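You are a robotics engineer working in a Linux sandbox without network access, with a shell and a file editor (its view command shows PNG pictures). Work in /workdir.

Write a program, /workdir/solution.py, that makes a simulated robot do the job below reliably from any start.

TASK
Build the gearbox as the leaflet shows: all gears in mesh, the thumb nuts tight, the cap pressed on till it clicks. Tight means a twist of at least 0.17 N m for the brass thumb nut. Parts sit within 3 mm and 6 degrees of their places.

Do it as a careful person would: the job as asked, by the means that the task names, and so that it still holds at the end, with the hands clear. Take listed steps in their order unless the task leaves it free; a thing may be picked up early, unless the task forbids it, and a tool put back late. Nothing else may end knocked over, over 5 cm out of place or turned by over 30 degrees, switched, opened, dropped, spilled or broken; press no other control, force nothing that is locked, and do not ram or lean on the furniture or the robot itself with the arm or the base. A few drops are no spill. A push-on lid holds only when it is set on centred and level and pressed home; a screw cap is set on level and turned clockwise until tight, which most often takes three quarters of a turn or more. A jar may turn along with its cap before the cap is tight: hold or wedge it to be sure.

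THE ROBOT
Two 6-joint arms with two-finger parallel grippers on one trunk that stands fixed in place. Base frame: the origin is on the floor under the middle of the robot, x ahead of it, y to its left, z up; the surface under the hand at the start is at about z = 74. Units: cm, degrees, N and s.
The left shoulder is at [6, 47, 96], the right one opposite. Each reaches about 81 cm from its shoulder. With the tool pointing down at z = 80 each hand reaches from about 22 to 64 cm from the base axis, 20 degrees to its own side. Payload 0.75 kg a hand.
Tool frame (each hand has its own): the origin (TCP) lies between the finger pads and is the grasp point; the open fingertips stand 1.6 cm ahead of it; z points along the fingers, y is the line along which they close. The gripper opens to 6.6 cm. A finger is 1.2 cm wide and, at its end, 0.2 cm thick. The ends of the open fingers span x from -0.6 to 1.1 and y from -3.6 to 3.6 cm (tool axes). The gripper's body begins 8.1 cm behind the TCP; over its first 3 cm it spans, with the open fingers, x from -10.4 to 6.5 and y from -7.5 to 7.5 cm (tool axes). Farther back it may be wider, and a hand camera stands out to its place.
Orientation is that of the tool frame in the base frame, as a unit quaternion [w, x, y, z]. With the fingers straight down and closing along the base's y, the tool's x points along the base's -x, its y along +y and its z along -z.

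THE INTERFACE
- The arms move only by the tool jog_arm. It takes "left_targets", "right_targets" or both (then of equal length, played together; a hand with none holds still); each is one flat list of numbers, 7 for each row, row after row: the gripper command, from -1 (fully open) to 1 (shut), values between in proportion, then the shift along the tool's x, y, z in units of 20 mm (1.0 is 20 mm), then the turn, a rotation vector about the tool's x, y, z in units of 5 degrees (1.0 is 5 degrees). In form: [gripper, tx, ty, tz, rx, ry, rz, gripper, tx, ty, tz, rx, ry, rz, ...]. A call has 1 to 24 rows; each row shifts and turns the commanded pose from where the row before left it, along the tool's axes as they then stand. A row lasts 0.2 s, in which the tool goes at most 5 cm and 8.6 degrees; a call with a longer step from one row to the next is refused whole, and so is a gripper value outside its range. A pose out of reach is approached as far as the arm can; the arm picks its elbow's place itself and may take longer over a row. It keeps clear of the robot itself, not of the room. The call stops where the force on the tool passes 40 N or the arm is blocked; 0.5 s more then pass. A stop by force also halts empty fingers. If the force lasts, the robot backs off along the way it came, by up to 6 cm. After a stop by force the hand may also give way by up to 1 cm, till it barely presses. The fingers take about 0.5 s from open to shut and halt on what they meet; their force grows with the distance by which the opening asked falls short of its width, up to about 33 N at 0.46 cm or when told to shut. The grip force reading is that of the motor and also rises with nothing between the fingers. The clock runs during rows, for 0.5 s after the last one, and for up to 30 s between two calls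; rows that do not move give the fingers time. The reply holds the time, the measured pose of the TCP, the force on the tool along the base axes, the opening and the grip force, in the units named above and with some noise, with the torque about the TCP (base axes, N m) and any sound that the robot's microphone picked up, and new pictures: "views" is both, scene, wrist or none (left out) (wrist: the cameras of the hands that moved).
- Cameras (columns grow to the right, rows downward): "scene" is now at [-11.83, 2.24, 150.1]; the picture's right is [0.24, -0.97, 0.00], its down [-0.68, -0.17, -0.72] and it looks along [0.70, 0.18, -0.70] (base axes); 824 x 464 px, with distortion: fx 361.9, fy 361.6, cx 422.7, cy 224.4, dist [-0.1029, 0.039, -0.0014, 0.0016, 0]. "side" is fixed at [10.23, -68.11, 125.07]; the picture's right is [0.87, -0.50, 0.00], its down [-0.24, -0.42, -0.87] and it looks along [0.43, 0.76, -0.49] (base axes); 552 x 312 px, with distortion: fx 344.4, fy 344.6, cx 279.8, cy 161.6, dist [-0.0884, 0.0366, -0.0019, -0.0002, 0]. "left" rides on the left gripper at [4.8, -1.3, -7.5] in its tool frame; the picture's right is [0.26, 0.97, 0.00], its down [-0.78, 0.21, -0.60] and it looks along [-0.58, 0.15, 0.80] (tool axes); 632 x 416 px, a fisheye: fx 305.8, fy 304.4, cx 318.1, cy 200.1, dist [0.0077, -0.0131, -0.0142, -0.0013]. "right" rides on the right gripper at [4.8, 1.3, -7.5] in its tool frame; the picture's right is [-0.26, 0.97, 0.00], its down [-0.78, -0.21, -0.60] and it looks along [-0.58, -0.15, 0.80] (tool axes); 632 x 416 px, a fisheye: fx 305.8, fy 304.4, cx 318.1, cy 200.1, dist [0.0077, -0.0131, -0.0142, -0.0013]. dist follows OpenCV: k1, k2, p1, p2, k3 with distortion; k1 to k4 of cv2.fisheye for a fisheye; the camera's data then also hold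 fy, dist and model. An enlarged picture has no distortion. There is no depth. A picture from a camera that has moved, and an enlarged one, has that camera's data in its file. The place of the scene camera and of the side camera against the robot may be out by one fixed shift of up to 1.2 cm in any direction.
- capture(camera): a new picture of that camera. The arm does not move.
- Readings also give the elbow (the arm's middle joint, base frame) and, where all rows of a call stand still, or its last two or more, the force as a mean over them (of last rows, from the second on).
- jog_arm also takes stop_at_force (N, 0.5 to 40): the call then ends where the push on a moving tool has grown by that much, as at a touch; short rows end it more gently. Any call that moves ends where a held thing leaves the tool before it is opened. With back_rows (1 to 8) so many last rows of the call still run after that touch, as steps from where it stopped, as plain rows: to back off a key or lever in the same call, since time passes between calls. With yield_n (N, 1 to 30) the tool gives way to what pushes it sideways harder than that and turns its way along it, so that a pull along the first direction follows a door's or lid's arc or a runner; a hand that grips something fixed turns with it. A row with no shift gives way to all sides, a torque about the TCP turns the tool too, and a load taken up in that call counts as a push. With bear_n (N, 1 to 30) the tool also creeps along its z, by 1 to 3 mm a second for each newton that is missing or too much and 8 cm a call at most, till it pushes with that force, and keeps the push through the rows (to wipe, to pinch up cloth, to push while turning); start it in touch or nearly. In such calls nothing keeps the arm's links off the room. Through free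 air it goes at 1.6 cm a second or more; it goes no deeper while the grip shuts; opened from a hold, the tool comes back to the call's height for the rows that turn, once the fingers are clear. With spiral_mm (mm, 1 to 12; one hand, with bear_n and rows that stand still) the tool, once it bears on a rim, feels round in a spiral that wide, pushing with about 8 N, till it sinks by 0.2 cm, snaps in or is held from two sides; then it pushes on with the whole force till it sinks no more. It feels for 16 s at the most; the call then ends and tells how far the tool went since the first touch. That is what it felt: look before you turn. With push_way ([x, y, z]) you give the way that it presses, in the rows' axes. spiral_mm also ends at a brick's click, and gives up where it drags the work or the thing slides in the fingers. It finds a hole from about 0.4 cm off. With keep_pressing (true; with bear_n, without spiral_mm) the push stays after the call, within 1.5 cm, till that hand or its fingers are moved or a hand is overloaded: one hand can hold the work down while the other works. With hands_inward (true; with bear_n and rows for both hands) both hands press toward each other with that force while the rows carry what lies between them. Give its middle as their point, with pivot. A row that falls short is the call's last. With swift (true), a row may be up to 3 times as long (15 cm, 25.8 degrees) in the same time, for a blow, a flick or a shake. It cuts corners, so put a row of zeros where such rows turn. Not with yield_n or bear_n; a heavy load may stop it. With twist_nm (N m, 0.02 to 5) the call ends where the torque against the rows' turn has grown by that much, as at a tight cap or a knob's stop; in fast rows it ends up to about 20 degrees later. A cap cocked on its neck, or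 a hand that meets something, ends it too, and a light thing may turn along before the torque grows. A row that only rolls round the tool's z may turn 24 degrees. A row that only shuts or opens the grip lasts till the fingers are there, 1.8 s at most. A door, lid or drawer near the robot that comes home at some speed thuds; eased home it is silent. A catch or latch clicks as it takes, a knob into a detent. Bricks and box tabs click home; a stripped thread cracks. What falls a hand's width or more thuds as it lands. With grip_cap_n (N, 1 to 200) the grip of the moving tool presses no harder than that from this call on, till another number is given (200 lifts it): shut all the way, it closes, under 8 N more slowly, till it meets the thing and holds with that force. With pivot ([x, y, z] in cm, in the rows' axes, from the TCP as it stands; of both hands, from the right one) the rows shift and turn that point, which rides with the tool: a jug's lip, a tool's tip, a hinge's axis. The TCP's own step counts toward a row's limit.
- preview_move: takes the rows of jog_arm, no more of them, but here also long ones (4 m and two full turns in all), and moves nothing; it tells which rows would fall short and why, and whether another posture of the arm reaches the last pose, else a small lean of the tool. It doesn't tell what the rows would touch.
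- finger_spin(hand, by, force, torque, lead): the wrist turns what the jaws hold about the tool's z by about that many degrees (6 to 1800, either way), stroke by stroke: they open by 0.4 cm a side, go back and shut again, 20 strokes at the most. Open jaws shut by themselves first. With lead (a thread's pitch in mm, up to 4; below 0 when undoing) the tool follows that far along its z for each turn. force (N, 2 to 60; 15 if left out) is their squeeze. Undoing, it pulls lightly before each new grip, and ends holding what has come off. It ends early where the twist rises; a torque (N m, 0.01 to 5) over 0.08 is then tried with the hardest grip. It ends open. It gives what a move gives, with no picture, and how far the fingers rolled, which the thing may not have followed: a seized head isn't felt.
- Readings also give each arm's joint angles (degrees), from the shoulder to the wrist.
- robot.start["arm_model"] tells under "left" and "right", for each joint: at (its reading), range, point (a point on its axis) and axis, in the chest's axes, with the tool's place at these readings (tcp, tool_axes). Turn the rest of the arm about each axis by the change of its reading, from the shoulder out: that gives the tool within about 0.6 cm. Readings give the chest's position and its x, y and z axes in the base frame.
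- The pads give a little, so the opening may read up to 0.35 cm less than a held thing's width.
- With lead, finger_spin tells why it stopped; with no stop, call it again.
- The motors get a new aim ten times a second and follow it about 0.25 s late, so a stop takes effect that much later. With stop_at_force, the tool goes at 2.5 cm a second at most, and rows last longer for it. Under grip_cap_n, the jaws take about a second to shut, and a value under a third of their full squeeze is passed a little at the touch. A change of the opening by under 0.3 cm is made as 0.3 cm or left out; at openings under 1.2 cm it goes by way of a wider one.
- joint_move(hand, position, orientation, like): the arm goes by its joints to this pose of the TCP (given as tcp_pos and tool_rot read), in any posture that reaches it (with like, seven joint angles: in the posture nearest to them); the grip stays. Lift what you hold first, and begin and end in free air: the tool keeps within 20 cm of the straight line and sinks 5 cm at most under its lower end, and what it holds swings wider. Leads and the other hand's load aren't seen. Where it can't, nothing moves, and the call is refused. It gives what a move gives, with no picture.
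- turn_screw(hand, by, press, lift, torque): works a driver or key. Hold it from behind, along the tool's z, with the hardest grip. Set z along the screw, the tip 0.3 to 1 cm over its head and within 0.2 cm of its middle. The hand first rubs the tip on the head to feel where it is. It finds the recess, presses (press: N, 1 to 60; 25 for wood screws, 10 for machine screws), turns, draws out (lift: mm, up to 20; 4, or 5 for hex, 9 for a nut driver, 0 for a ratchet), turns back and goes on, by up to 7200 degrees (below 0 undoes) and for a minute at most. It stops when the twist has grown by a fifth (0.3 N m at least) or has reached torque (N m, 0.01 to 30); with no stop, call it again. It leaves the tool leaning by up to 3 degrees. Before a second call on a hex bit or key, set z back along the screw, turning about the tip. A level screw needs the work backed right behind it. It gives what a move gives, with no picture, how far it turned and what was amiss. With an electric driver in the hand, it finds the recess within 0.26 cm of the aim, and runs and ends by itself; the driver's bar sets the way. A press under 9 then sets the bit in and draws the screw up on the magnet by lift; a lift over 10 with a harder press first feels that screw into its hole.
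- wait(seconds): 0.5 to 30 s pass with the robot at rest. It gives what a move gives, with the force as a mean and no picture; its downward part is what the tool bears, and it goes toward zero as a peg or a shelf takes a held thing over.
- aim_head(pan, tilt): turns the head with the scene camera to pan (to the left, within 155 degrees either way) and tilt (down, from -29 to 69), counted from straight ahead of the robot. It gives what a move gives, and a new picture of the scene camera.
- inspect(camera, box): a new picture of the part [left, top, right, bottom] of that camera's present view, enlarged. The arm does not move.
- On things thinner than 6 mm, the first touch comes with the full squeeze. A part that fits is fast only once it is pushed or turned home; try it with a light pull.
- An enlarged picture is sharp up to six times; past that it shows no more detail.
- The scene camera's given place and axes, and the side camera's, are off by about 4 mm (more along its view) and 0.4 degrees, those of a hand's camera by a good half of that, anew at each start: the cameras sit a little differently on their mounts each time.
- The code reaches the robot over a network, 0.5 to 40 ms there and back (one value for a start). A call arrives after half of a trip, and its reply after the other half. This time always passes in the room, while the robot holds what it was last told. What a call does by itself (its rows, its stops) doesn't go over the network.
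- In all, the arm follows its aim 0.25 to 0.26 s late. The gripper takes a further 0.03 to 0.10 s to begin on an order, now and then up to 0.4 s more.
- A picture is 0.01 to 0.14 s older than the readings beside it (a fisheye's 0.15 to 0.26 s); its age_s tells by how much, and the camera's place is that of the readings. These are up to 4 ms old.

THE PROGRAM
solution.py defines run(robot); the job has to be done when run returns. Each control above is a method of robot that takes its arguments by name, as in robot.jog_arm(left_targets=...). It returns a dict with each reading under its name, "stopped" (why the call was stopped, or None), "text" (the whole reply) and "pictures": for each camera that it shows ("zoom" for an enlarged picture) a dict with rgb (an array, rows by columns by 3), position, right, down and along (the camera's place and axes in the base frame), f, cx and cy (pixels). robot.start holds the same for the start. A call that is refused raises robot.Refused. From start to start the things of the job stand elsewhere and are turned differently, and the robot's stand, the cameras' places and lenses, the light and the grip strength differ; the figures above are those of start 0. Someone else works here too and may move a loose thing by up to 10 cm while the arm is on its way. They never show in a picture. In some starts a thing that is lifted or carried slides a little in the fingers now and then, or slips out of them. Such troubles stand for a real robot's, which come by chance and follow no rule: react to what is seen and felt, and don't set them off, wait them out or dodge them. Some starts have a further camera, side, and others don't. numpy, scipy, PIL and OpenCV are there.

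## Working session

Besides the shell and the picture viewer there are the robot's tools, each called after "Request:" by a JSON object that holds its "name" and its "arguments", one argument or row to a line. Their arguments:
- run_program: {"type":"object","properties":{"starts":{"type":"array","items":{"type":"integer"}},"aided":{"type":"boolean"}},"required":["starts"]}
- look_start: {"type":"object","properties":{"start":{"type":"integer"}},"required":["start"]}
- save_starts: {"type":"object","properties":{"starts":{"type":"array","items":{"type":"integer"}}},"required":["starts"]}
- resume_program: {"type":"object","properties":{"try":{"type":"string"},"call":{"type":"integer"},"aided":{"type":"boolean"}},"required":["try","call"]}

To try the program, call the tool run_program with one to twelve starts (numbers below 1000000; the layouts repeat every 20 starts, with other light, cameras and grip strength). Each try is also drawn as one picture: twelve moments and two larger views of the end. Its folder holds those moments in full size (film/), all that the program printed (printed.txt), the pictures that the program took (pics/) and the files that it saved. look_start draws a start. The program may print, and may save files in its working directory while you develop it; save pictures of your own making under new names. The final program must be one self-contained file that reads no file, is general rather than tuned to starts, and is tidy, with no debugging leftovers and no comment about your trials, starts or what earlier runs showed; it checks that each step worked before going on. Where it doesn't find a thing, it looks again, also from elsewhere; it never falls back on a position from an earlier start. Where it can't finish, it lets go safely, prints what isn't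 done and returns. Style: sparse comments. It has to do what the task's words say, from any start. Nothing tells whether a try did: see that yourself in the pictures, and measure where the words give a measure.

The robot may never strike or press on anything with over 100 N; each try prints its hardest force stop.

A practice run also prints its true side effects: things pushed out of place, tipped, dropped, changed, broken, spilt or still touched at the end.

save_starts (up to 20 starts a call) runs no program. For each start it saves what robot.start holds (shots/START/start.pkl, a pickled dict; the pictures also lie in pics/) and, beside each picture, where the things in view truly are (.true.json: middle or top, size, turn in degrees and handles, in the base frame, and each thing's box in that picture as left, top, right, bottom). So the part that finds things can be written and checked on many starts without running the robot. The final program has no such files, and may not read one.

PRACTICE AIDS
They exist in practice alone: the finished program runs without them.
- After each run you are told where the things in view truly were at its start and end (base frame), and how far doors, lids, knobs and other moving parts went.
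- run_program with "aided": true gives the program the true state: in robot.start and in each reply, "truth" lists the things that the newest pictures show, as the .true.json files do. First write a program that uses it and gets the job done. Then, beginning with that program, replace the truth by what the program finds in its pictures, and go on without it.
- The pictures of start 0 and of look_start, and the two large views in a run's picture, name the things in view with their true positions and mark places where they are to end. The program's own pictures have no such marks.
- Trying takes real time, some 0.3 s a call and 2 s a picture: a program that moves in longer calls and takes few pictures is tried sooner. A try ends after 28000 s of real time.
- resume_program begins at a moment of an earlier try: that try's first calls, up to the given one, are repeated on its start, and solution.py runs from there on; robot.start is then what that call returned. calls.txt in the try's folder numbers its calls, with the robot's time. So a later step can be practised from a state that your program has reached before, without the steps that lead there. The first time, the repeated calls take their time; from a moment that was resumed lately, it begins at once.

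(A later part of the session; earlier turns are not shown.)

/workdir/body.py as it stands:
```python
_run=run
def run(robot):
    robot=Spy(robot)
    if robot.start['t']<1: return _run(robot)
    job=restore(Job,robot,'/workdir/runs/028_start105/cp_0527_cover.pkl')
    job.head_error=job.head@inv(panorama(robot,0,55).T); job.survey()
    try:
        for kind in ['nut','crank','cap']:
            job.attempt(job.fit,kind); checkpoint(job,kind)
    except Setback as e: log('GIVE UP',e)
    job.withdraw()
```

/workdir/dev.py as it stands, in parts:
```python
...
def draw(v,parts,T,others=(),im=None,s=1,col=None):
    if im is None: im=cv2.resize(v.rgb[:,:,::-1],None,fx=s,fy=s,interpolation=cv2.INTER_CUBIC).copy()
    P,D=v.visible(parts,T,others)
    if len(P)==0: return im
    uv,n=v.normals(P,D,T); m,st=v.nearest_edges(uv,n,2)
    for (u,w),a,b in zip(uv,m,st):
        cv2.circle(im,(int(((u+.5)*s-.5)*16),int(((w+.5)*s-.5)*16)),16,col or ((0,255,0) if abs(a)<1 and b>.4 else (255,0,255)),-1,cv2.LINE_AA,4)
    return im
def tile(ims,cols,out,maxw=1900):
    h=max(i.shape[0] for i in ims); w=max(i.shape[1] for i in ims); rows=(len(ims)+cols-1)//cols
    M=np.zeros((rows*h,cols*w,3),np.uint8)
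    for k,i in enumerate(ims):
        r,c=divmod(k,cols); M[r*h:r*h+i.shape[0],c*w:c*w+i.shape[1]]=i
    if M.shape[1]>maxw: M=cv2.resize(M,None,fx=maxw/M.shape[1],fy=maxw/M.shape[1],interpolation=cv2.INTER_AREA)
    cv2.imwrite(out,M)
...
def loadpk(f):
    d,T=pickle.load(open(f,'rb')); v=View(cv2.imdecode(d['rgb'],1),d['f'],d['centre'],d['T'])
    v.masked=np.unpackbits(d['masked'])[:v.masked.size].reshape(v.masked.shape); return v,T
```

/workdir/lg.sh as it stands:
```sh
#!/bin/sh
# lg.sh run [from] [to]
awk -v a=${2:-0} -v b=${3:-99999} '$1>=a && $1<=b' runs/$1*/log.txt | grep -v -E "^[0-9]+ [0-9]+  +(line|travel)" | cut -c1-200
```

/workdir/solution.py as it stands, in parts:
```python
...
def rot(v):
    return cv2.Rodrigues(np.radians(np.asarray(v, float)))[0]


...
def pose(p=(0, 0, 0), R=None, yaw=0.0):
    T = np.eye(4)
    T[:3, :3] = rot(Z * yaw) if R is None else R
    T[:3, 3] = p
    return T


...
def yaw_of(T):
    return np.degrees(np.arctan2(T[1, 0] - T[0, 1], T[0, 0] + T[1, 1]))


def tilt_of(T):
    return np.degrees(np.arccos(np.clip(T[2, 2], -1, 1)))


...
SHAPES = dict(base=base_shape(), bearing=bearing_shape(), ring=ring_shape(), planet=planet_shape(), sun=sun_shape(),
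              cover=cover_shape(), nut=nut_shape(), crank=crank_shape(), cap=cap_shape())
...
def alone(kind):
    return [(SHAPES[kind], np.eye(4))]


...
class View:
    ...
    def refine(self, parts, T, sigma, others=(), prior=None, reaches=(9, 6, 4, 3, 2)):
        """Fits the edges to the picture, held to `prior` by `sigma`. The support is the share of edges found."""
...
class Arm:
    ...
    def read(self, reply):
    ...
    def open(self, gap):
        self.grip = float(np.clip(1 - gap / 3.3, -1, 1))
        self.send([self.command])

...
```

```bash
cd /workdir; ./lg.sh 037 574 | head -215
```

```text
575 581  base 0.52 [0.03 0.05 0.1 ]
575 581  measure nut 0.58 [ 0.    0.01  0.57 -0.02 -0.01 -0.  ]
575 581   TRUE brass thumb nut [41.4, 4.0, 80.1] -137.0 tilt 0 [79.3, 80.9]
575 581 STEADY 4.43 left (-160, -17) [40.82 -6.07 76.48] 46.0 [60.26 53.62 26.84]
578 591  base 0.52 [ 0.   -0.01 -0.05]
587 600  dip [-0.79  1.77 -2.33]
588 602  gap 2.3 [-0.88  1.4  -2.29]
594 611  dip [ 0.76  0.63 -0.18]
595 612    lower 0.0 [0.76 1.03 5.67] [-3.8, -2.5, 7.8]
596 613    lower 3.0 [0.99 1.2  5.5 ] [1.3, 1.1, 8.7]
597 614    lower 6.0 [1.08 1.24 5.51] [4.1, 0.3, 12.4]
598 615    lower 9.0 [1.09 1.21 5.4 ] [0.2, -0.8, 15.0]
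600 619  stroke 2.27 -0.02 [41.08  3.76 80.89] [2.9, 0.3, 16.3]
602 624  stroke 2.3 0.02 [41.02  3.82 80.94] [1.7, 0.6, 16.1]
604 628  stroke 2.24 0.01 [41.07  3.84 80.94] [2.6, 0.1, 15.4]
606 633  stroke 2.24 0.05 [41.07  3.79 81.02] [1.9, 0.8, 14.6]
608 637  stroke 2.3 0.01 [41.04  3.84 81.  ] [-1.6, -1.3, 15.7]
610 642  stroke 2.24 0.04 [41.05  3.87 81.02] [-1.8, -1.1, 16.4]
612 646  stroke 2.24 0.03 [41.13  3.82 80.94] [-0.5, -0.4, 16.5]
614 651  stroke 2.3 0.04 [41.11  3.81 80.95] [-0.5, -2.0, 16.0]
616 656  stroke 2.27 0.03 [41.04  3.89 81.06] [-1.6, -0.7, 16.1]
618 660  stroke 2.24 -0.02 [41.14  3.82 81.09] [-0.9, -0.5, 17.0]
620 665  stroke 2.27 0.04 [41.08  3.86 81.06] [-1.2, 0.1, 16.5]
622 669  stroke 2.27 0.04 [41.03  3.89 81.18] [0.4, 0.5, 16.1]
624 674  stroke 2.3 0.02 [41.14  3.85 81.08] [-0.5, -1.3, 16.4]
626 678  stroke 2.24 0.03 [41.21  3.8  81.15] [-0.3, -0.5, 16.1]
628 683  stroke 2.24 0.05 [41.19  3.8  81.31] [-0.8, -0.7, 15.4]
630 688   STOPPED jog_arm stopped in row 6 (left hand): the held thing left the tool; the commanded pose is now the measured one
630 688 SETBACK stopped in row 6 (left hand): the held thing left the tool; the commanded pose is now the measured one
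646 704  find_base 0.52 0.53 [ 0.79 -0.12 -0.    0.    0.02 -4.82] [ 0.75 -0.14 -0.    0.01  0.01 -5.64]
646 704 survey [('crank', [30.5, 26.1]), ('cap', [53.9, -9.9]), ('nut', [28.5, 8.6]), ('nut', [52.1, 18.4])]
649 716  base 0.48 [ 0.03  0.09 -0.66]
649 716  measure nut 0.56 [-0.    0.   -0.02  0.07 -0.02 -0.  ]
649 716   TRUE brass thumb nut [42.6, 3.8, 79.5] -154.0 tilt 0 [78.7, 80.3]
649 716 STEADY 5.89 left (-160, -17) [41.07 -6.19 76.48] 46.0 [60.2  53.66 26.71]
652 728  base 0.44 [-0.03 -0.03  0.07]
659 736  dip [ 0.78 -2.    0.91]
660 737  gap 2.24 [ 0.95 -1.65  0.39]
665 746  dip [-0.54  0.81  0.62]
666 747    lower 0.0 [-0.84  0.69  5.59] [-6.9, -4.5, 7.2]
667 748    lower 0.0 [-0.77  0.8   5.52] [-5.5, -3.0, 6.4]
668 749    lower 3.0 [-0.56  1.05  5.4 ] [-5.3, -3.2, 10.0]
669 750    lower 6.0 [0.06 1.59 5.31] [-8.8, -5.2, 13.7]
670 751    lower 9.0 [0.07 1.74 5.18] [0.4, -1.3, 16.3]
689 767  twist 0.02 [0.   0.21 0.23 0.23 0.22 0.16 0.09 0.09 0.12 0.2  0.24 0.29] 2.24 23.1 [42.47  3.3  80.84] [-1.6, -1.4, 16.8]
697 777  base 0.48 [ 0.12 -0.07 -0.57]
697 777  measure nut 0.7 [-0.01  0.01  0.01  0.13 -0.03  0.  ]
697 777   TRUE brass thumb nut [42.7, 3.7, 79.5] -161.0 tilt 0 [78.7, 80.3]
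701 789  base 0.55 [ 0.06 -0.04 -0.02]
703 793  shaft 0.77 [ 0.01 -0.1  -0.    0.28  0.08  0.38]
703 793 plan crank 1.12
703 793 PICK crank [30.46 26.09 74.08] cost 1.12 left lean 14.0 stretch 30.28 54.25
707 802  spot crank 0.67 [ 0.18  0.12  0.04  0.05 -0.03 -0.53]
714 808  dip [ 1.74 -0.55 -1.02]
715 809  gap 2.46 [ 1.76 -1.01 -1.2 ]
719 814  hand crank 0.65 2.46 [-0.03 -0.    0.    0.76  0.3   1.94]
721 814  base 0.53 [-0.05  0.05  0.01]
728 824  dip [-0.53 -0.24  0.75]
729 824    lower 0.0 [ 0.9  -0.53  6.17] [1.9, -3.6, 4.5]
730 825    lower 0.0 [ 0.73 -0.44  1.27] [2.3, -4.8, 7.3]
731 826    lower 0.0 [ 0.77 -0.4   1.05] [-5.8, 7.9, 6.5]
732 827    lower 3.0 [ 1.18 -0.82  0.54] [3.4, -6.0, 14.1]
737 831  base 0.57 [ 0.01  0.03 -0.11]
737 831  measure crank 0.68 [0.01 0.04 0.2  0.22 8.23 0.25]
737 831   TRUE hand crank [42.5, -2.3, 82.1] -54.0 tilt 8 [80.0, 84.3]
741 840  dip [ 1.21 -0.64  0.65]
742 840    lower 0.0 [ 1.6  -0.66 -0.67] [3.6, -4.7, 4.0]
743 841  pressed [ 2.2 -0.1 -0.9]
747 844  base 0.58 [-0.06  0.01 -0.02]
747 844  measure crank 0.66 [ 0.01  0.09  0.2  -1.72  8.74  0.06]
747 844   TRUE hand crank [42.6, -2.3, 82.1] -54.0 tilt 8 [80.0, 84.3]
751 853  dip [-0.15 -0.19 -1.44]
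752 854  pressed [-0.81  0.17 -0.69]
756 857  base 0.58 [ 0.03 -0.02  0.03]
756 857  measure crank 0.67 [ 0.    0.08  0.23 -1.4   7.95  0.22]
756 857   TRUE hand crank [42.6, -2.2, 82.1] -54.0 tilt 8 [80.0, 84.3]
761 866  dip [-0.17  1.21 -0.44]
762 867    lower 0.0 [ 1.   -0.94  2.75] [-12.6, 17.0, 0.3]
763 868    lower 3.0 [ 0.75 -0.49  0.27] [10.3, -15.3, 12.0]
764 868  pressed [ 0.04  0.31 -1.09]
768 872  base 0.59 [-0.02 -0.01  0.02]
768 872  measure crank 0.66 [ 0.01  0.07  0.22 -1.43  8.01  0.38]
768 872   TRUE hand crank [42.6, -2.3, 82.2] -54.0 tilt 8 [80.0, 84.3]
772 880  dip [-0.49 -0.3   0.15]
773 881    lower 0.0 [ 0.06 -0.37  3.57] [1.2, -2.0, 1.8]
774 882    lower 3.0 [-0.25 -0.2   1.61] [2.2, -3.5, 5.4]
775 883    lower 3.0 [-0.39  0.2   1.44] [-7.3, 10.3, 6.5]
776 884    lower 6.0 [-0.02  0.15  1.39] [-10.3, 15.0, 8.0]
777 885    lower 9.0 [ 0.2  -0.03  1.27] [8.5, -12.4, 17.7]
778 886    lower 12.0 [0.53 0.69 1.17] [1.7, -1.6, 19.1]
779 887    lower 15.0 [0.41 0.89 1.14] [-9.3, 13.1, 16.6]
780 888    lower 18.0 [0.66 0.75 1.07] [-2.0, 3.7, 19.6]
781 888    lower 21.0 [0.57 1.06 1.  ] [-5.1, 7.7, 25.8]
782 889    lower 24.0 [-0.11  1.23  1.06] [-11.4, 16.2, 24.4]
783 890    lower 27.0 [-0.15  1.38  0.95] [3.3, -4.2, 32.4]
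784 891  pressed [-0.26  1.7  -0.91]
788 894  base 0.56 [-0.02 -0.   -0.03]
788 894  measure crank 0.67 [-0.01  0.12  0.19 -1.98  7.31  1.11]
788 894   TRUE hand crank [42.6, -2.2, 82.2] -53.0 tilt 7 [80.1, 84.3]
793 904  dip [ 0.13  0.06 -2.32]
794 904    lower 0.0 [0.21 0.08 2.48] [-8.5, 11.9, 3.4]
795 905    lower 3.0 [ 0.81 -0.1   2.33] [-1.2, 2.0, 8.9]
796 906    lower 6.0 [0.84 0.31 2.19] [10.9, -16.4, 17.0]
797 907    lower 9.0 [0.81 0.53 2.  ] [10.7, -14.4, 18.8]
798 908    lower 12.0 [1.01 0.4  1.99] [-0.8, 1.8, 18.8]
799 909    lower 15.0 [1.   0.58 1.88] [2.0, -1.6, 22.2]
800 910    lower 18.0 [1.21 0.46 1.83] [10.6, -15.7, 28.8]
801 911    lower 21.0 [1.11 0.76 1.74] [-0.9, 2.4, 29.0]
802 912   STOPPED jog_arm stopped in row 2 (left hand): the force on the tool passed its limit at 40 N (the readings are from after the stop); the commanded pose is now the measured one
802 912  pressed [ 1.3   0.45 -0.83]
806 915  base 0.56 [ 0. -0. -0.]
806 915  measure crank 0.66 [-0.    0.11  0.19 -2.41  7.55  1.17]
806 915   TRUE hand crank [42.6, -2.2, 82.2] -53.0 tilt 7 [80.1, 84.3]
806 915 plan cap 2.79
806 915 PICK cap [53.95 -9.92 74.08] cost 2.79 right lean 20.0 stretch 53.73 52.3
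810 929  spot cap 0.83 [-0.   -0.02 -0.18  0.07 -0.08 -0.  ]
816 934  dip [ 0.54 -0.27  0.11]
817 936  gap 1.88 [-0.52 -1.2  -1.41]
821 940  hand cap 0.82 1.88 [ 0.03  0.01  0.01 -0.05 -0.54 -0.01]
823 941  base 0.47 [ 0.04 -0.04  0.03]
830 950  dip [-0.07 -0.09 -0.22]
831 951    lower 0.0 [1.88 0.02 4.09] [1.5, 0.9, 2.9]
832 952    lower 3.0 [ 0.66 -1.5  -0.39] [1.7, 4.0, 5.1]
837 956  base 0.48 [ 0.06 -0.    0.15]
837 956  measure cap 0.34 [ 0.01 -0.03  0.51 10.38  2.58  0.16]
837 956   TRUE shaft cap [41.3, -0.3, 82.6] -172.0 tilt 3 [81.8, 83.3]
837 956 SETBACK the cap is not on its seat
849 969  find_base 0.58 0.58 [-0.02 -0.02 -0.   -0.01  0.   -0.1 ] [-0.02 -0.02 -0.   -0.01  0.   -0.1 ]
849 969 survey [('nut', [28.5, 8.6]), ('nut', [52.2, 18.4])]
852 981  base 0.49 [-0.02  0.01 -0.04]
852 981  measure cap 0.34 [-0.01  0.01  0.51 16.18 -0.8  -0.11]
852 981   TRUE shaft cap [41.3, -0.3, 82.6] -172.0 tilt 3 [81.8, 83.3]
852 981 SETBACK the cap is not on its seat
864 994  find_base 0.58 0.58 [ 0.   -0.04 -0.   -0.    0.    0.02] [ 0.   -0.04 -0.   -0.    0.    0.02]
864 994 survey [('nut', [28.5, 8.6]), ('nut', [52.2, 18.4])]
867 1005  base 0.5 [ 0.01  0.02 -0.03]
867 1005  measure cap 0.36 [ 0.01 -0.06  0.6   8.17  1.01  0.06]
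867 1005   TRUE shaft cap [41.3, -0.3, 82.6] -172.0 tilt 3 [81.8, 83.3]
872 1014  dip [-0.68  0.18 -0.93]
873 1014    lower 0.0 [-1.02 -0.38  1.53] [-5.4, -9.0, 2.1]
874 1016    lower 0.0 [0.06 1.24 1.2 ] [-11.4, -13.3, 2.8]
875 1016    lower 3.0 [0.09 1.85 0.71] [-0.2, 1.2, 12.8]
876 1017   TEXT ['heard: snap']
876 1017  pressed [-0.57  1.7  -0.39]
880 1020  base 0.47 [-0.02 -0.02 -0.05]
880 1020  measure cap 0.47 [ 0.01 -0.09  0.31  4.49  4.04 -0.1 ]
880 1020   TRUE shaft cap [41.2, -0.3, 82.4] -171.0 tilt 3 [81.7, 83.2]
889 1032  dip [-0.63 -0.51 -2.05]
890 1033    lower 0.0 [-0.27  0.68  0.54] [-10.2, -10.7, 2.9]
891 1034  pressed [-0.02  0.74 -0.15]
895 1037  base 0.49 [ 0.03 -0.02  0.01]
895 1037  measure cap 0.54 [ 0.02 -0.09  0.28  3.58  4.33 -0.06]
895 1037   TRUE shaft cap [41.2, -0.3, 82.4] -171.0 tilt 3 [81.7, 83.2]
901 1046  dip [-0.28 -0.19  0.31]
902 1046    lower 0.0 [-0.53 -0.4   1.63] [-4.1, -5.0, 3.6]
903 1048    lower 0.0 [0.59 1.61 1.61] [-11.6, -13.7, 1.9]
904 1048    lower 3.0 [0.29 1.74 1.15] [6.2, 8.9, 14.8]
905 1050    lower 6.0 [0.18 1.71 1.09] [7.5, 10.6, 18.3]
906 1050    lower 9.0 [-0.2   0.98  1.13] [7.9, 10.1, 20.0]
907 1051    lower 12.0 [-0.3   0.69  1.08] [7.4, 11.6, 23.4]
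908 1052    lower 15.0 [-0.12  0.69  0.99] [2.5, 2.9, 24.9]
909 1053    lower 18.0 [0.17 1.07 0.9 ] [8.1, 9.6, 29.8]
910 1054    lower 21.0 [0.14 0.78 0.81] [0.9, 0.2, 31.1]
911 1055   STOPPED jog_arm stopped in row 2 (right hand): the force on the tool passed its limit at 40 N (the readings are from after the stop); the commanded pose is now the measured one
911 1055  pressed [0.06 1.31 0.5 ]
915 1058  base 0.49 [-0.    0.01  0.02]
915 1058  measure cap 0.51 [ 0.02 -0.09  0.32  3.83  4.76 -0.06]
915 1058   TRUE shaft cap [41.2, -0.3, 82.4] -171.0 tilt 3 [81.7, 83.2]
925 1071  dip [1.23 0.61 0.73]
926 1072    lower 0.0 [1.36 0.82 5.01] [-0.3, -1.7, 0.9]
927 1073    lower 3.0 [1.74 0.67 2.79] [1.7, 2.2, 4.7]
928 1074    lower 3.0 [1.45 0.93 2.51] [1.5, 4.1, 6.4]
929 1075    lower 6.0 [1.52 2.07 2.15] [8.5, 10.8, 12.8]
930 1076    lower 9.0 [1.33 2.11 2.07] [6.6, 8.2, 15.3]
931 1077    lower 12.0 [1.42 1.99 2.02] [2.3, 3.0, 15.8]
932 1078    lower 15.0 [1.33 1.81 2.11] [1.9, 2.3, 19.4]
933 1079    lower 18.0 [1.23 1.76 2.05] [2.8, 5.9, 23.4]
934 1080    lower 21.0 [1.28 1.59 1.97] [8.6, 11.7, 28.4]
935 1080    lower 24.0 [1.25 1.66 1.91] [4.5, 6.5, 30.8]
936 1082    lower 27.0 [1.26 1.88 1.82] [9.5, 11.7, 34.7]
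936 1082  pressed [ 1.26  1.88 -0.18]
940 1084  base 0.5 [-0.   -0.03 -0.05]
940 1084  measure cap 0.61 [ 0.03 -0.07  0.21  5.11  1.65  0.07]
940 1084   TRUE shaft cap [41.2, -0.3, 82.4] -172.0 tilt 3 [81.7, 83.2]
946 1094  dip [-0.72  0.21 -0.41]
947 1095    lower 0.0 [-0.57  0.67  4.06] [-7.2, -7.9, 3.5]
948 1096    lower 3.0 [-0.61  0.88  3.67] [-9.2, -11.1, 4.3]
949 1097    lower 6.0 [-0.95  1.67  3.21] [-7.5, -6.4, 9.8]
950 1098    lower 9.0 [-0.86  1.67  3.18] [7.4, 9.5, 18.4]
951 1099    lower 12.0 [-0.35  1.59  3.2 ] [1.5, 3.8, 18.1]
952 1100    lower 15.0 [-0.19  1.5   3.2 ] [1.4, 2.4, 21.5]
953 1101    lower 18.0 [-0.13  1.67  3.14] [8.6, 10.6, 26.9]
954 1102    lower 21.0 [-0.28  1.26  3.05] [9.2, 13.2, 30.9]
955 1102    lower 24.0 [-0.08  1.38  2.94] [7.2, 8.8, 32.9]
956 1104   STOPPED jog_arm stopped in row 2 (right hand): the force on the tool passed its limit at 40 N (the readings are from after the stop); the commanded pose is now the measured one
956 1104  pressed [-0.46  1.82  0.72]
960 1107  base 0.49 [ 0.01  0.03 -0.03]
960 1107  measure cap 0.57 [ 0.03 -0.06  0.26  4.22  2.01  0.1 ]
960 1107   TRUE shaft cap [41.2, -0.3, 82.4] -172.0 tilt 2 [81.7, 83.2]
960 1107 SETBACK the cap does not go home
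971 1118  find_base 0.55 0.55 [-0.02 -0.04 -0.   -0.   -0.01  0.07] [-0.02 -0.04 -0.   -0.   -0.01  0.07]
971 1118 survey [('nut', [28.5, 8.6]), ('nut', [52.2, 18.4])]
974 1131  base 0.46 [-0.03  0.    0.05]
974 1131  measure cap 0.49 [0.02 0.   0.24 4.01 2.02 0.12]
974 1131   TRUE shaft cap [41.2, -0.3, 82.4] -172.0 tilt 2 [81.7, 83.2]
982 1142  dip [-0.26 -0.18 -0.1 ]
983 1143    lower 0.0 [-0.13  0.95  0.08] [-8.4, -11.9, 3.0]
984 1144  pressed [-0.65  0.08  0.1 ]
988 1147  base 0.46 [ 0.02 -0.01  0.01]
988 1147  measure cap 0.62 [ 0.05 -0.05  0.12  3.97 -0.81  0.14]
988 1147   TRUE shaft cap [41.1, -0.4, 82.4] -172.0 tilt 2 [81.7, 83.2]
1001 1162  dip [-0.36 -0.14  1.96]
1002 1163    lower 0.0 [-0.79 -0.43  0.69] [-9.1, -12.2, 1.5]
1003 1164  pressed [-0.56  0.65  0.09]
1007 1167  base 0.47 [0.11 0.06 0.07]
```

```bash
cd /workdir; grep -n twist_nm runs/033_start105/solution.py; ls runs/037_start105/film; ./lg.sh 037 1007 | tail -22; ls runs/037_start105/s/*mcap.jpg | tail -3;  cat > t22.py <<'E'
exec(open('dev.py').read())
ims=[]
for f in sorted(glob.glob('runs/037_start105/s/*_base.pk'))[-14:]:
    v,B=loadpk(f); seat=pose((B@pose(6.7*Z))[:3,3]); cap=[(SHAPES['cap'],B@pose(7.7*Z))]
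    gs=[seat@pose(l*Z,rot(Z*a)@rot(Y*t)) for l in (0,.2) for t in (0,3,6,9) for a in range(-57,-46,3)]
    k=max([v.refine(alone('crank'),T,[0.2,0.2,0.2,4,4,5],cap) for T in gs],key=lambda f:f.support)
    print(f[-12:],round(k.support,2),(k.T[:3,3]-seat[:3,3]),round(yaw_of(k.T)),round(tilt_of(k.T),1))
ims.append(draw(v,alone('crank'),k.T,cap,s=1.4))
tile(ims,1,'v/m.png')
E
python3 t22.py
```

```text
1541:                arm.roll_to(last, twist_nm=0.12)
00_537s.png
01_544s.png
02_605s.png
03_672s.png
04_744s.png
05_825s.png
06_869s.png
07_967s.png
08_994s.png
09_1102s.png
10_1178s.png
11_1242s.png
1036 1201    lower 18.0 [1.01 1.01 1.61] [11.9, 13.7, 31.1]
1037 1203   STOPPED jog_arm stopped in row 2 (right hand): the force on the tool passed its limit at 40 N (the readings are from after the stop); the commanded pose is now the measured one
1037 1203  pressed [0.79 1.22 0.18]
1041 1206  base 0.5 [ 0.05 -0.01  0.  ]
1041 1206  measure cap 0.55 [ 0.08 -0.04  0.36  2.01 -4.06 -0.02]
1041 1206   TRUE shaft cap [41.2, -0.3, 82.4] -171.0 tilt 2 [81.7, 83.2]
1048 1216  dip [-0.76  0.06 -1.49]
1049 1217    lower 0.0 [0.4  1.42 6.96] [-0.4, -0.6, 1.2]
1050 1218    lower 3.0 [-0.15  0.44  3.37] [5.2, 6.6, 6.5]
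1051 1219    lower 3.0 [0.09 0.77 3.37] [0.7, 2.2, 7.9]
1052 1220    lower 6.0 [0.17 1.43 3.14] [-1.2, 0.4, 9.8]
1053 1221    lower 9.0 [0.02 1.2  3.03] [-1.4, -0.9, 13.1]
1054 1222    lower 12.0 [-0.17  0.86  3.03] [-3.4, -5.7, 14.5]
1055 1223    lower 15.0 [0.1  0.97 2.92] [6.2, 8.3, 21.6]
1056 1224    lower 18.0 [0.14 0.72 2.87] [3.3, 4.2, 23.3]
1057 1225    lower 21.0 [0.32 0.74 2.72] [9.0, 13.2, 28.3]
1058 1226    lower 24.0 [0.17 0.5  2.64] [6.8, 8.9, 31.3]
1059 1227   STOPPED jog_arm stopped in row 2 (right hand): the force on the tool passed its limit at 40 N (the readings are from after the stop); the commanded pose is now the measured one
1059 1227  pressed [0.04 0.85 0.25]
1063 1230  base 0.49 [-0.02  0.   -0.01]
1063 1230  measure cap 0.5 [0.02 0.01 0.24 5.18 2.16 0.12]
1063 1230   TRUE shaft cap [41.2, -0.3, 82.4] -171.0 tilt 2 [81.7, 83.2]
runs/037_start105/s/1025_mcap.jpg
runs/037_start105/s/1041_mcap.jpg
runs/037_start105/s/1063_mcap.jpg
0837_base.pk 0.35 [-0.02  0.04  0.13] -53 2.5
0852_base.pk 0.35 [0.   0.05 0.2 ] -51 6.8
0867_base.pk 0.34 [0.04 0.07 0.04] -50 9.1
0880_base.pk 0.36 [ 0.01 -0.08  0.25] -47 11.2
0895_base.pk 0.43 [ 0.09 -0.06  0.05] -47 10.8
0915_base.pk 0.47 [ 0.14 -0.   -0.01] -48 11.2
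0940_base.pk 0.59 [ 0.16 -0.15  0.09] -52 5.2
0960_base.pk 0.48 [ 0.1  -0.1   0.18] -52 5.7
0974_base.pk 0.66 [ 0.17 -0.09  0.12] -51 4.8
0988_base.pk 0.59 [ 0.14 -0.15  0.1 ] -51 4.9
1007_base.pk 0.41 [ 0.12 -0.09  0.2 ] -49 7.7
1025_base.pk 0.63 [ 0.15 -0.13  0.09] -51 4.7
1041_base.pk 0.5 [ 0.14 -0.1   0.17] -51 3.9
1063_base.pk 0.66 [ 0.18 -0.11  0.07] -51 4.3
```

View /workdir/v/m.png

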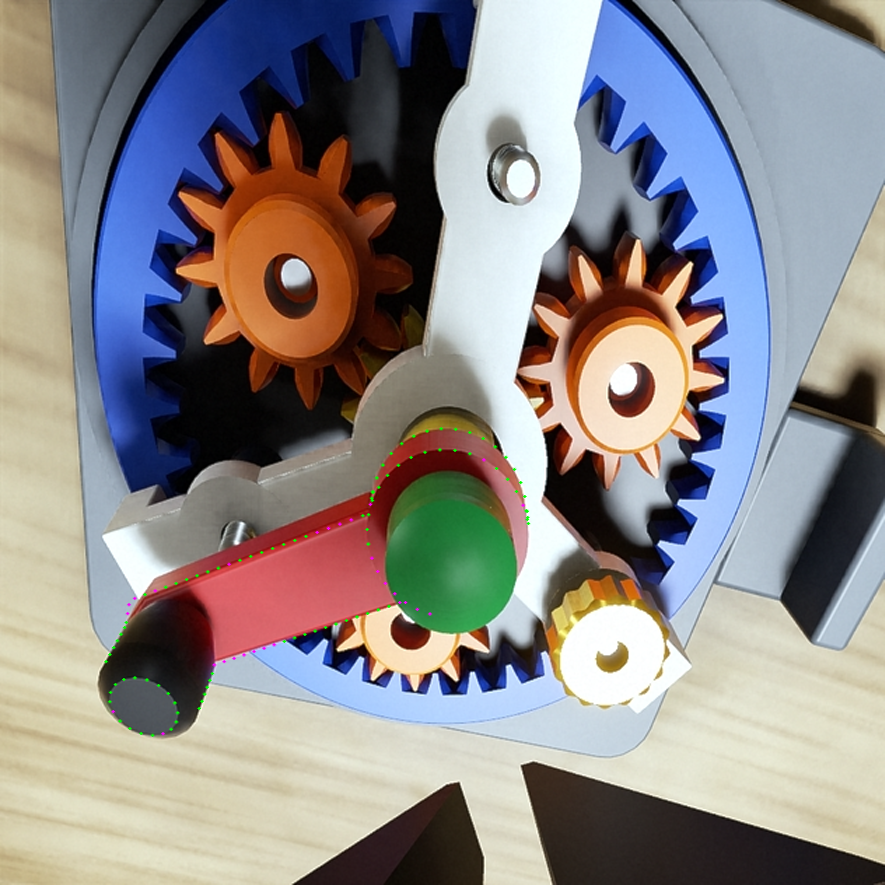

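```bash
cd /workdir && wc -l src/*.py dbg.py body.py && cat mk0.sh
```

```text
  193 src/a_geom.py
  103 src/b_parts.py
  176 src/c_view.py
  286 src/d_arm.py
  100 src/e_table.py
   64 src/f_rig.py
  386 src/g_bench.py
  428 src/h_job.py
   52 dbg.py
   11 body.py
 1799 total
cat src/*.py dbg.py body.py > solution.py
```

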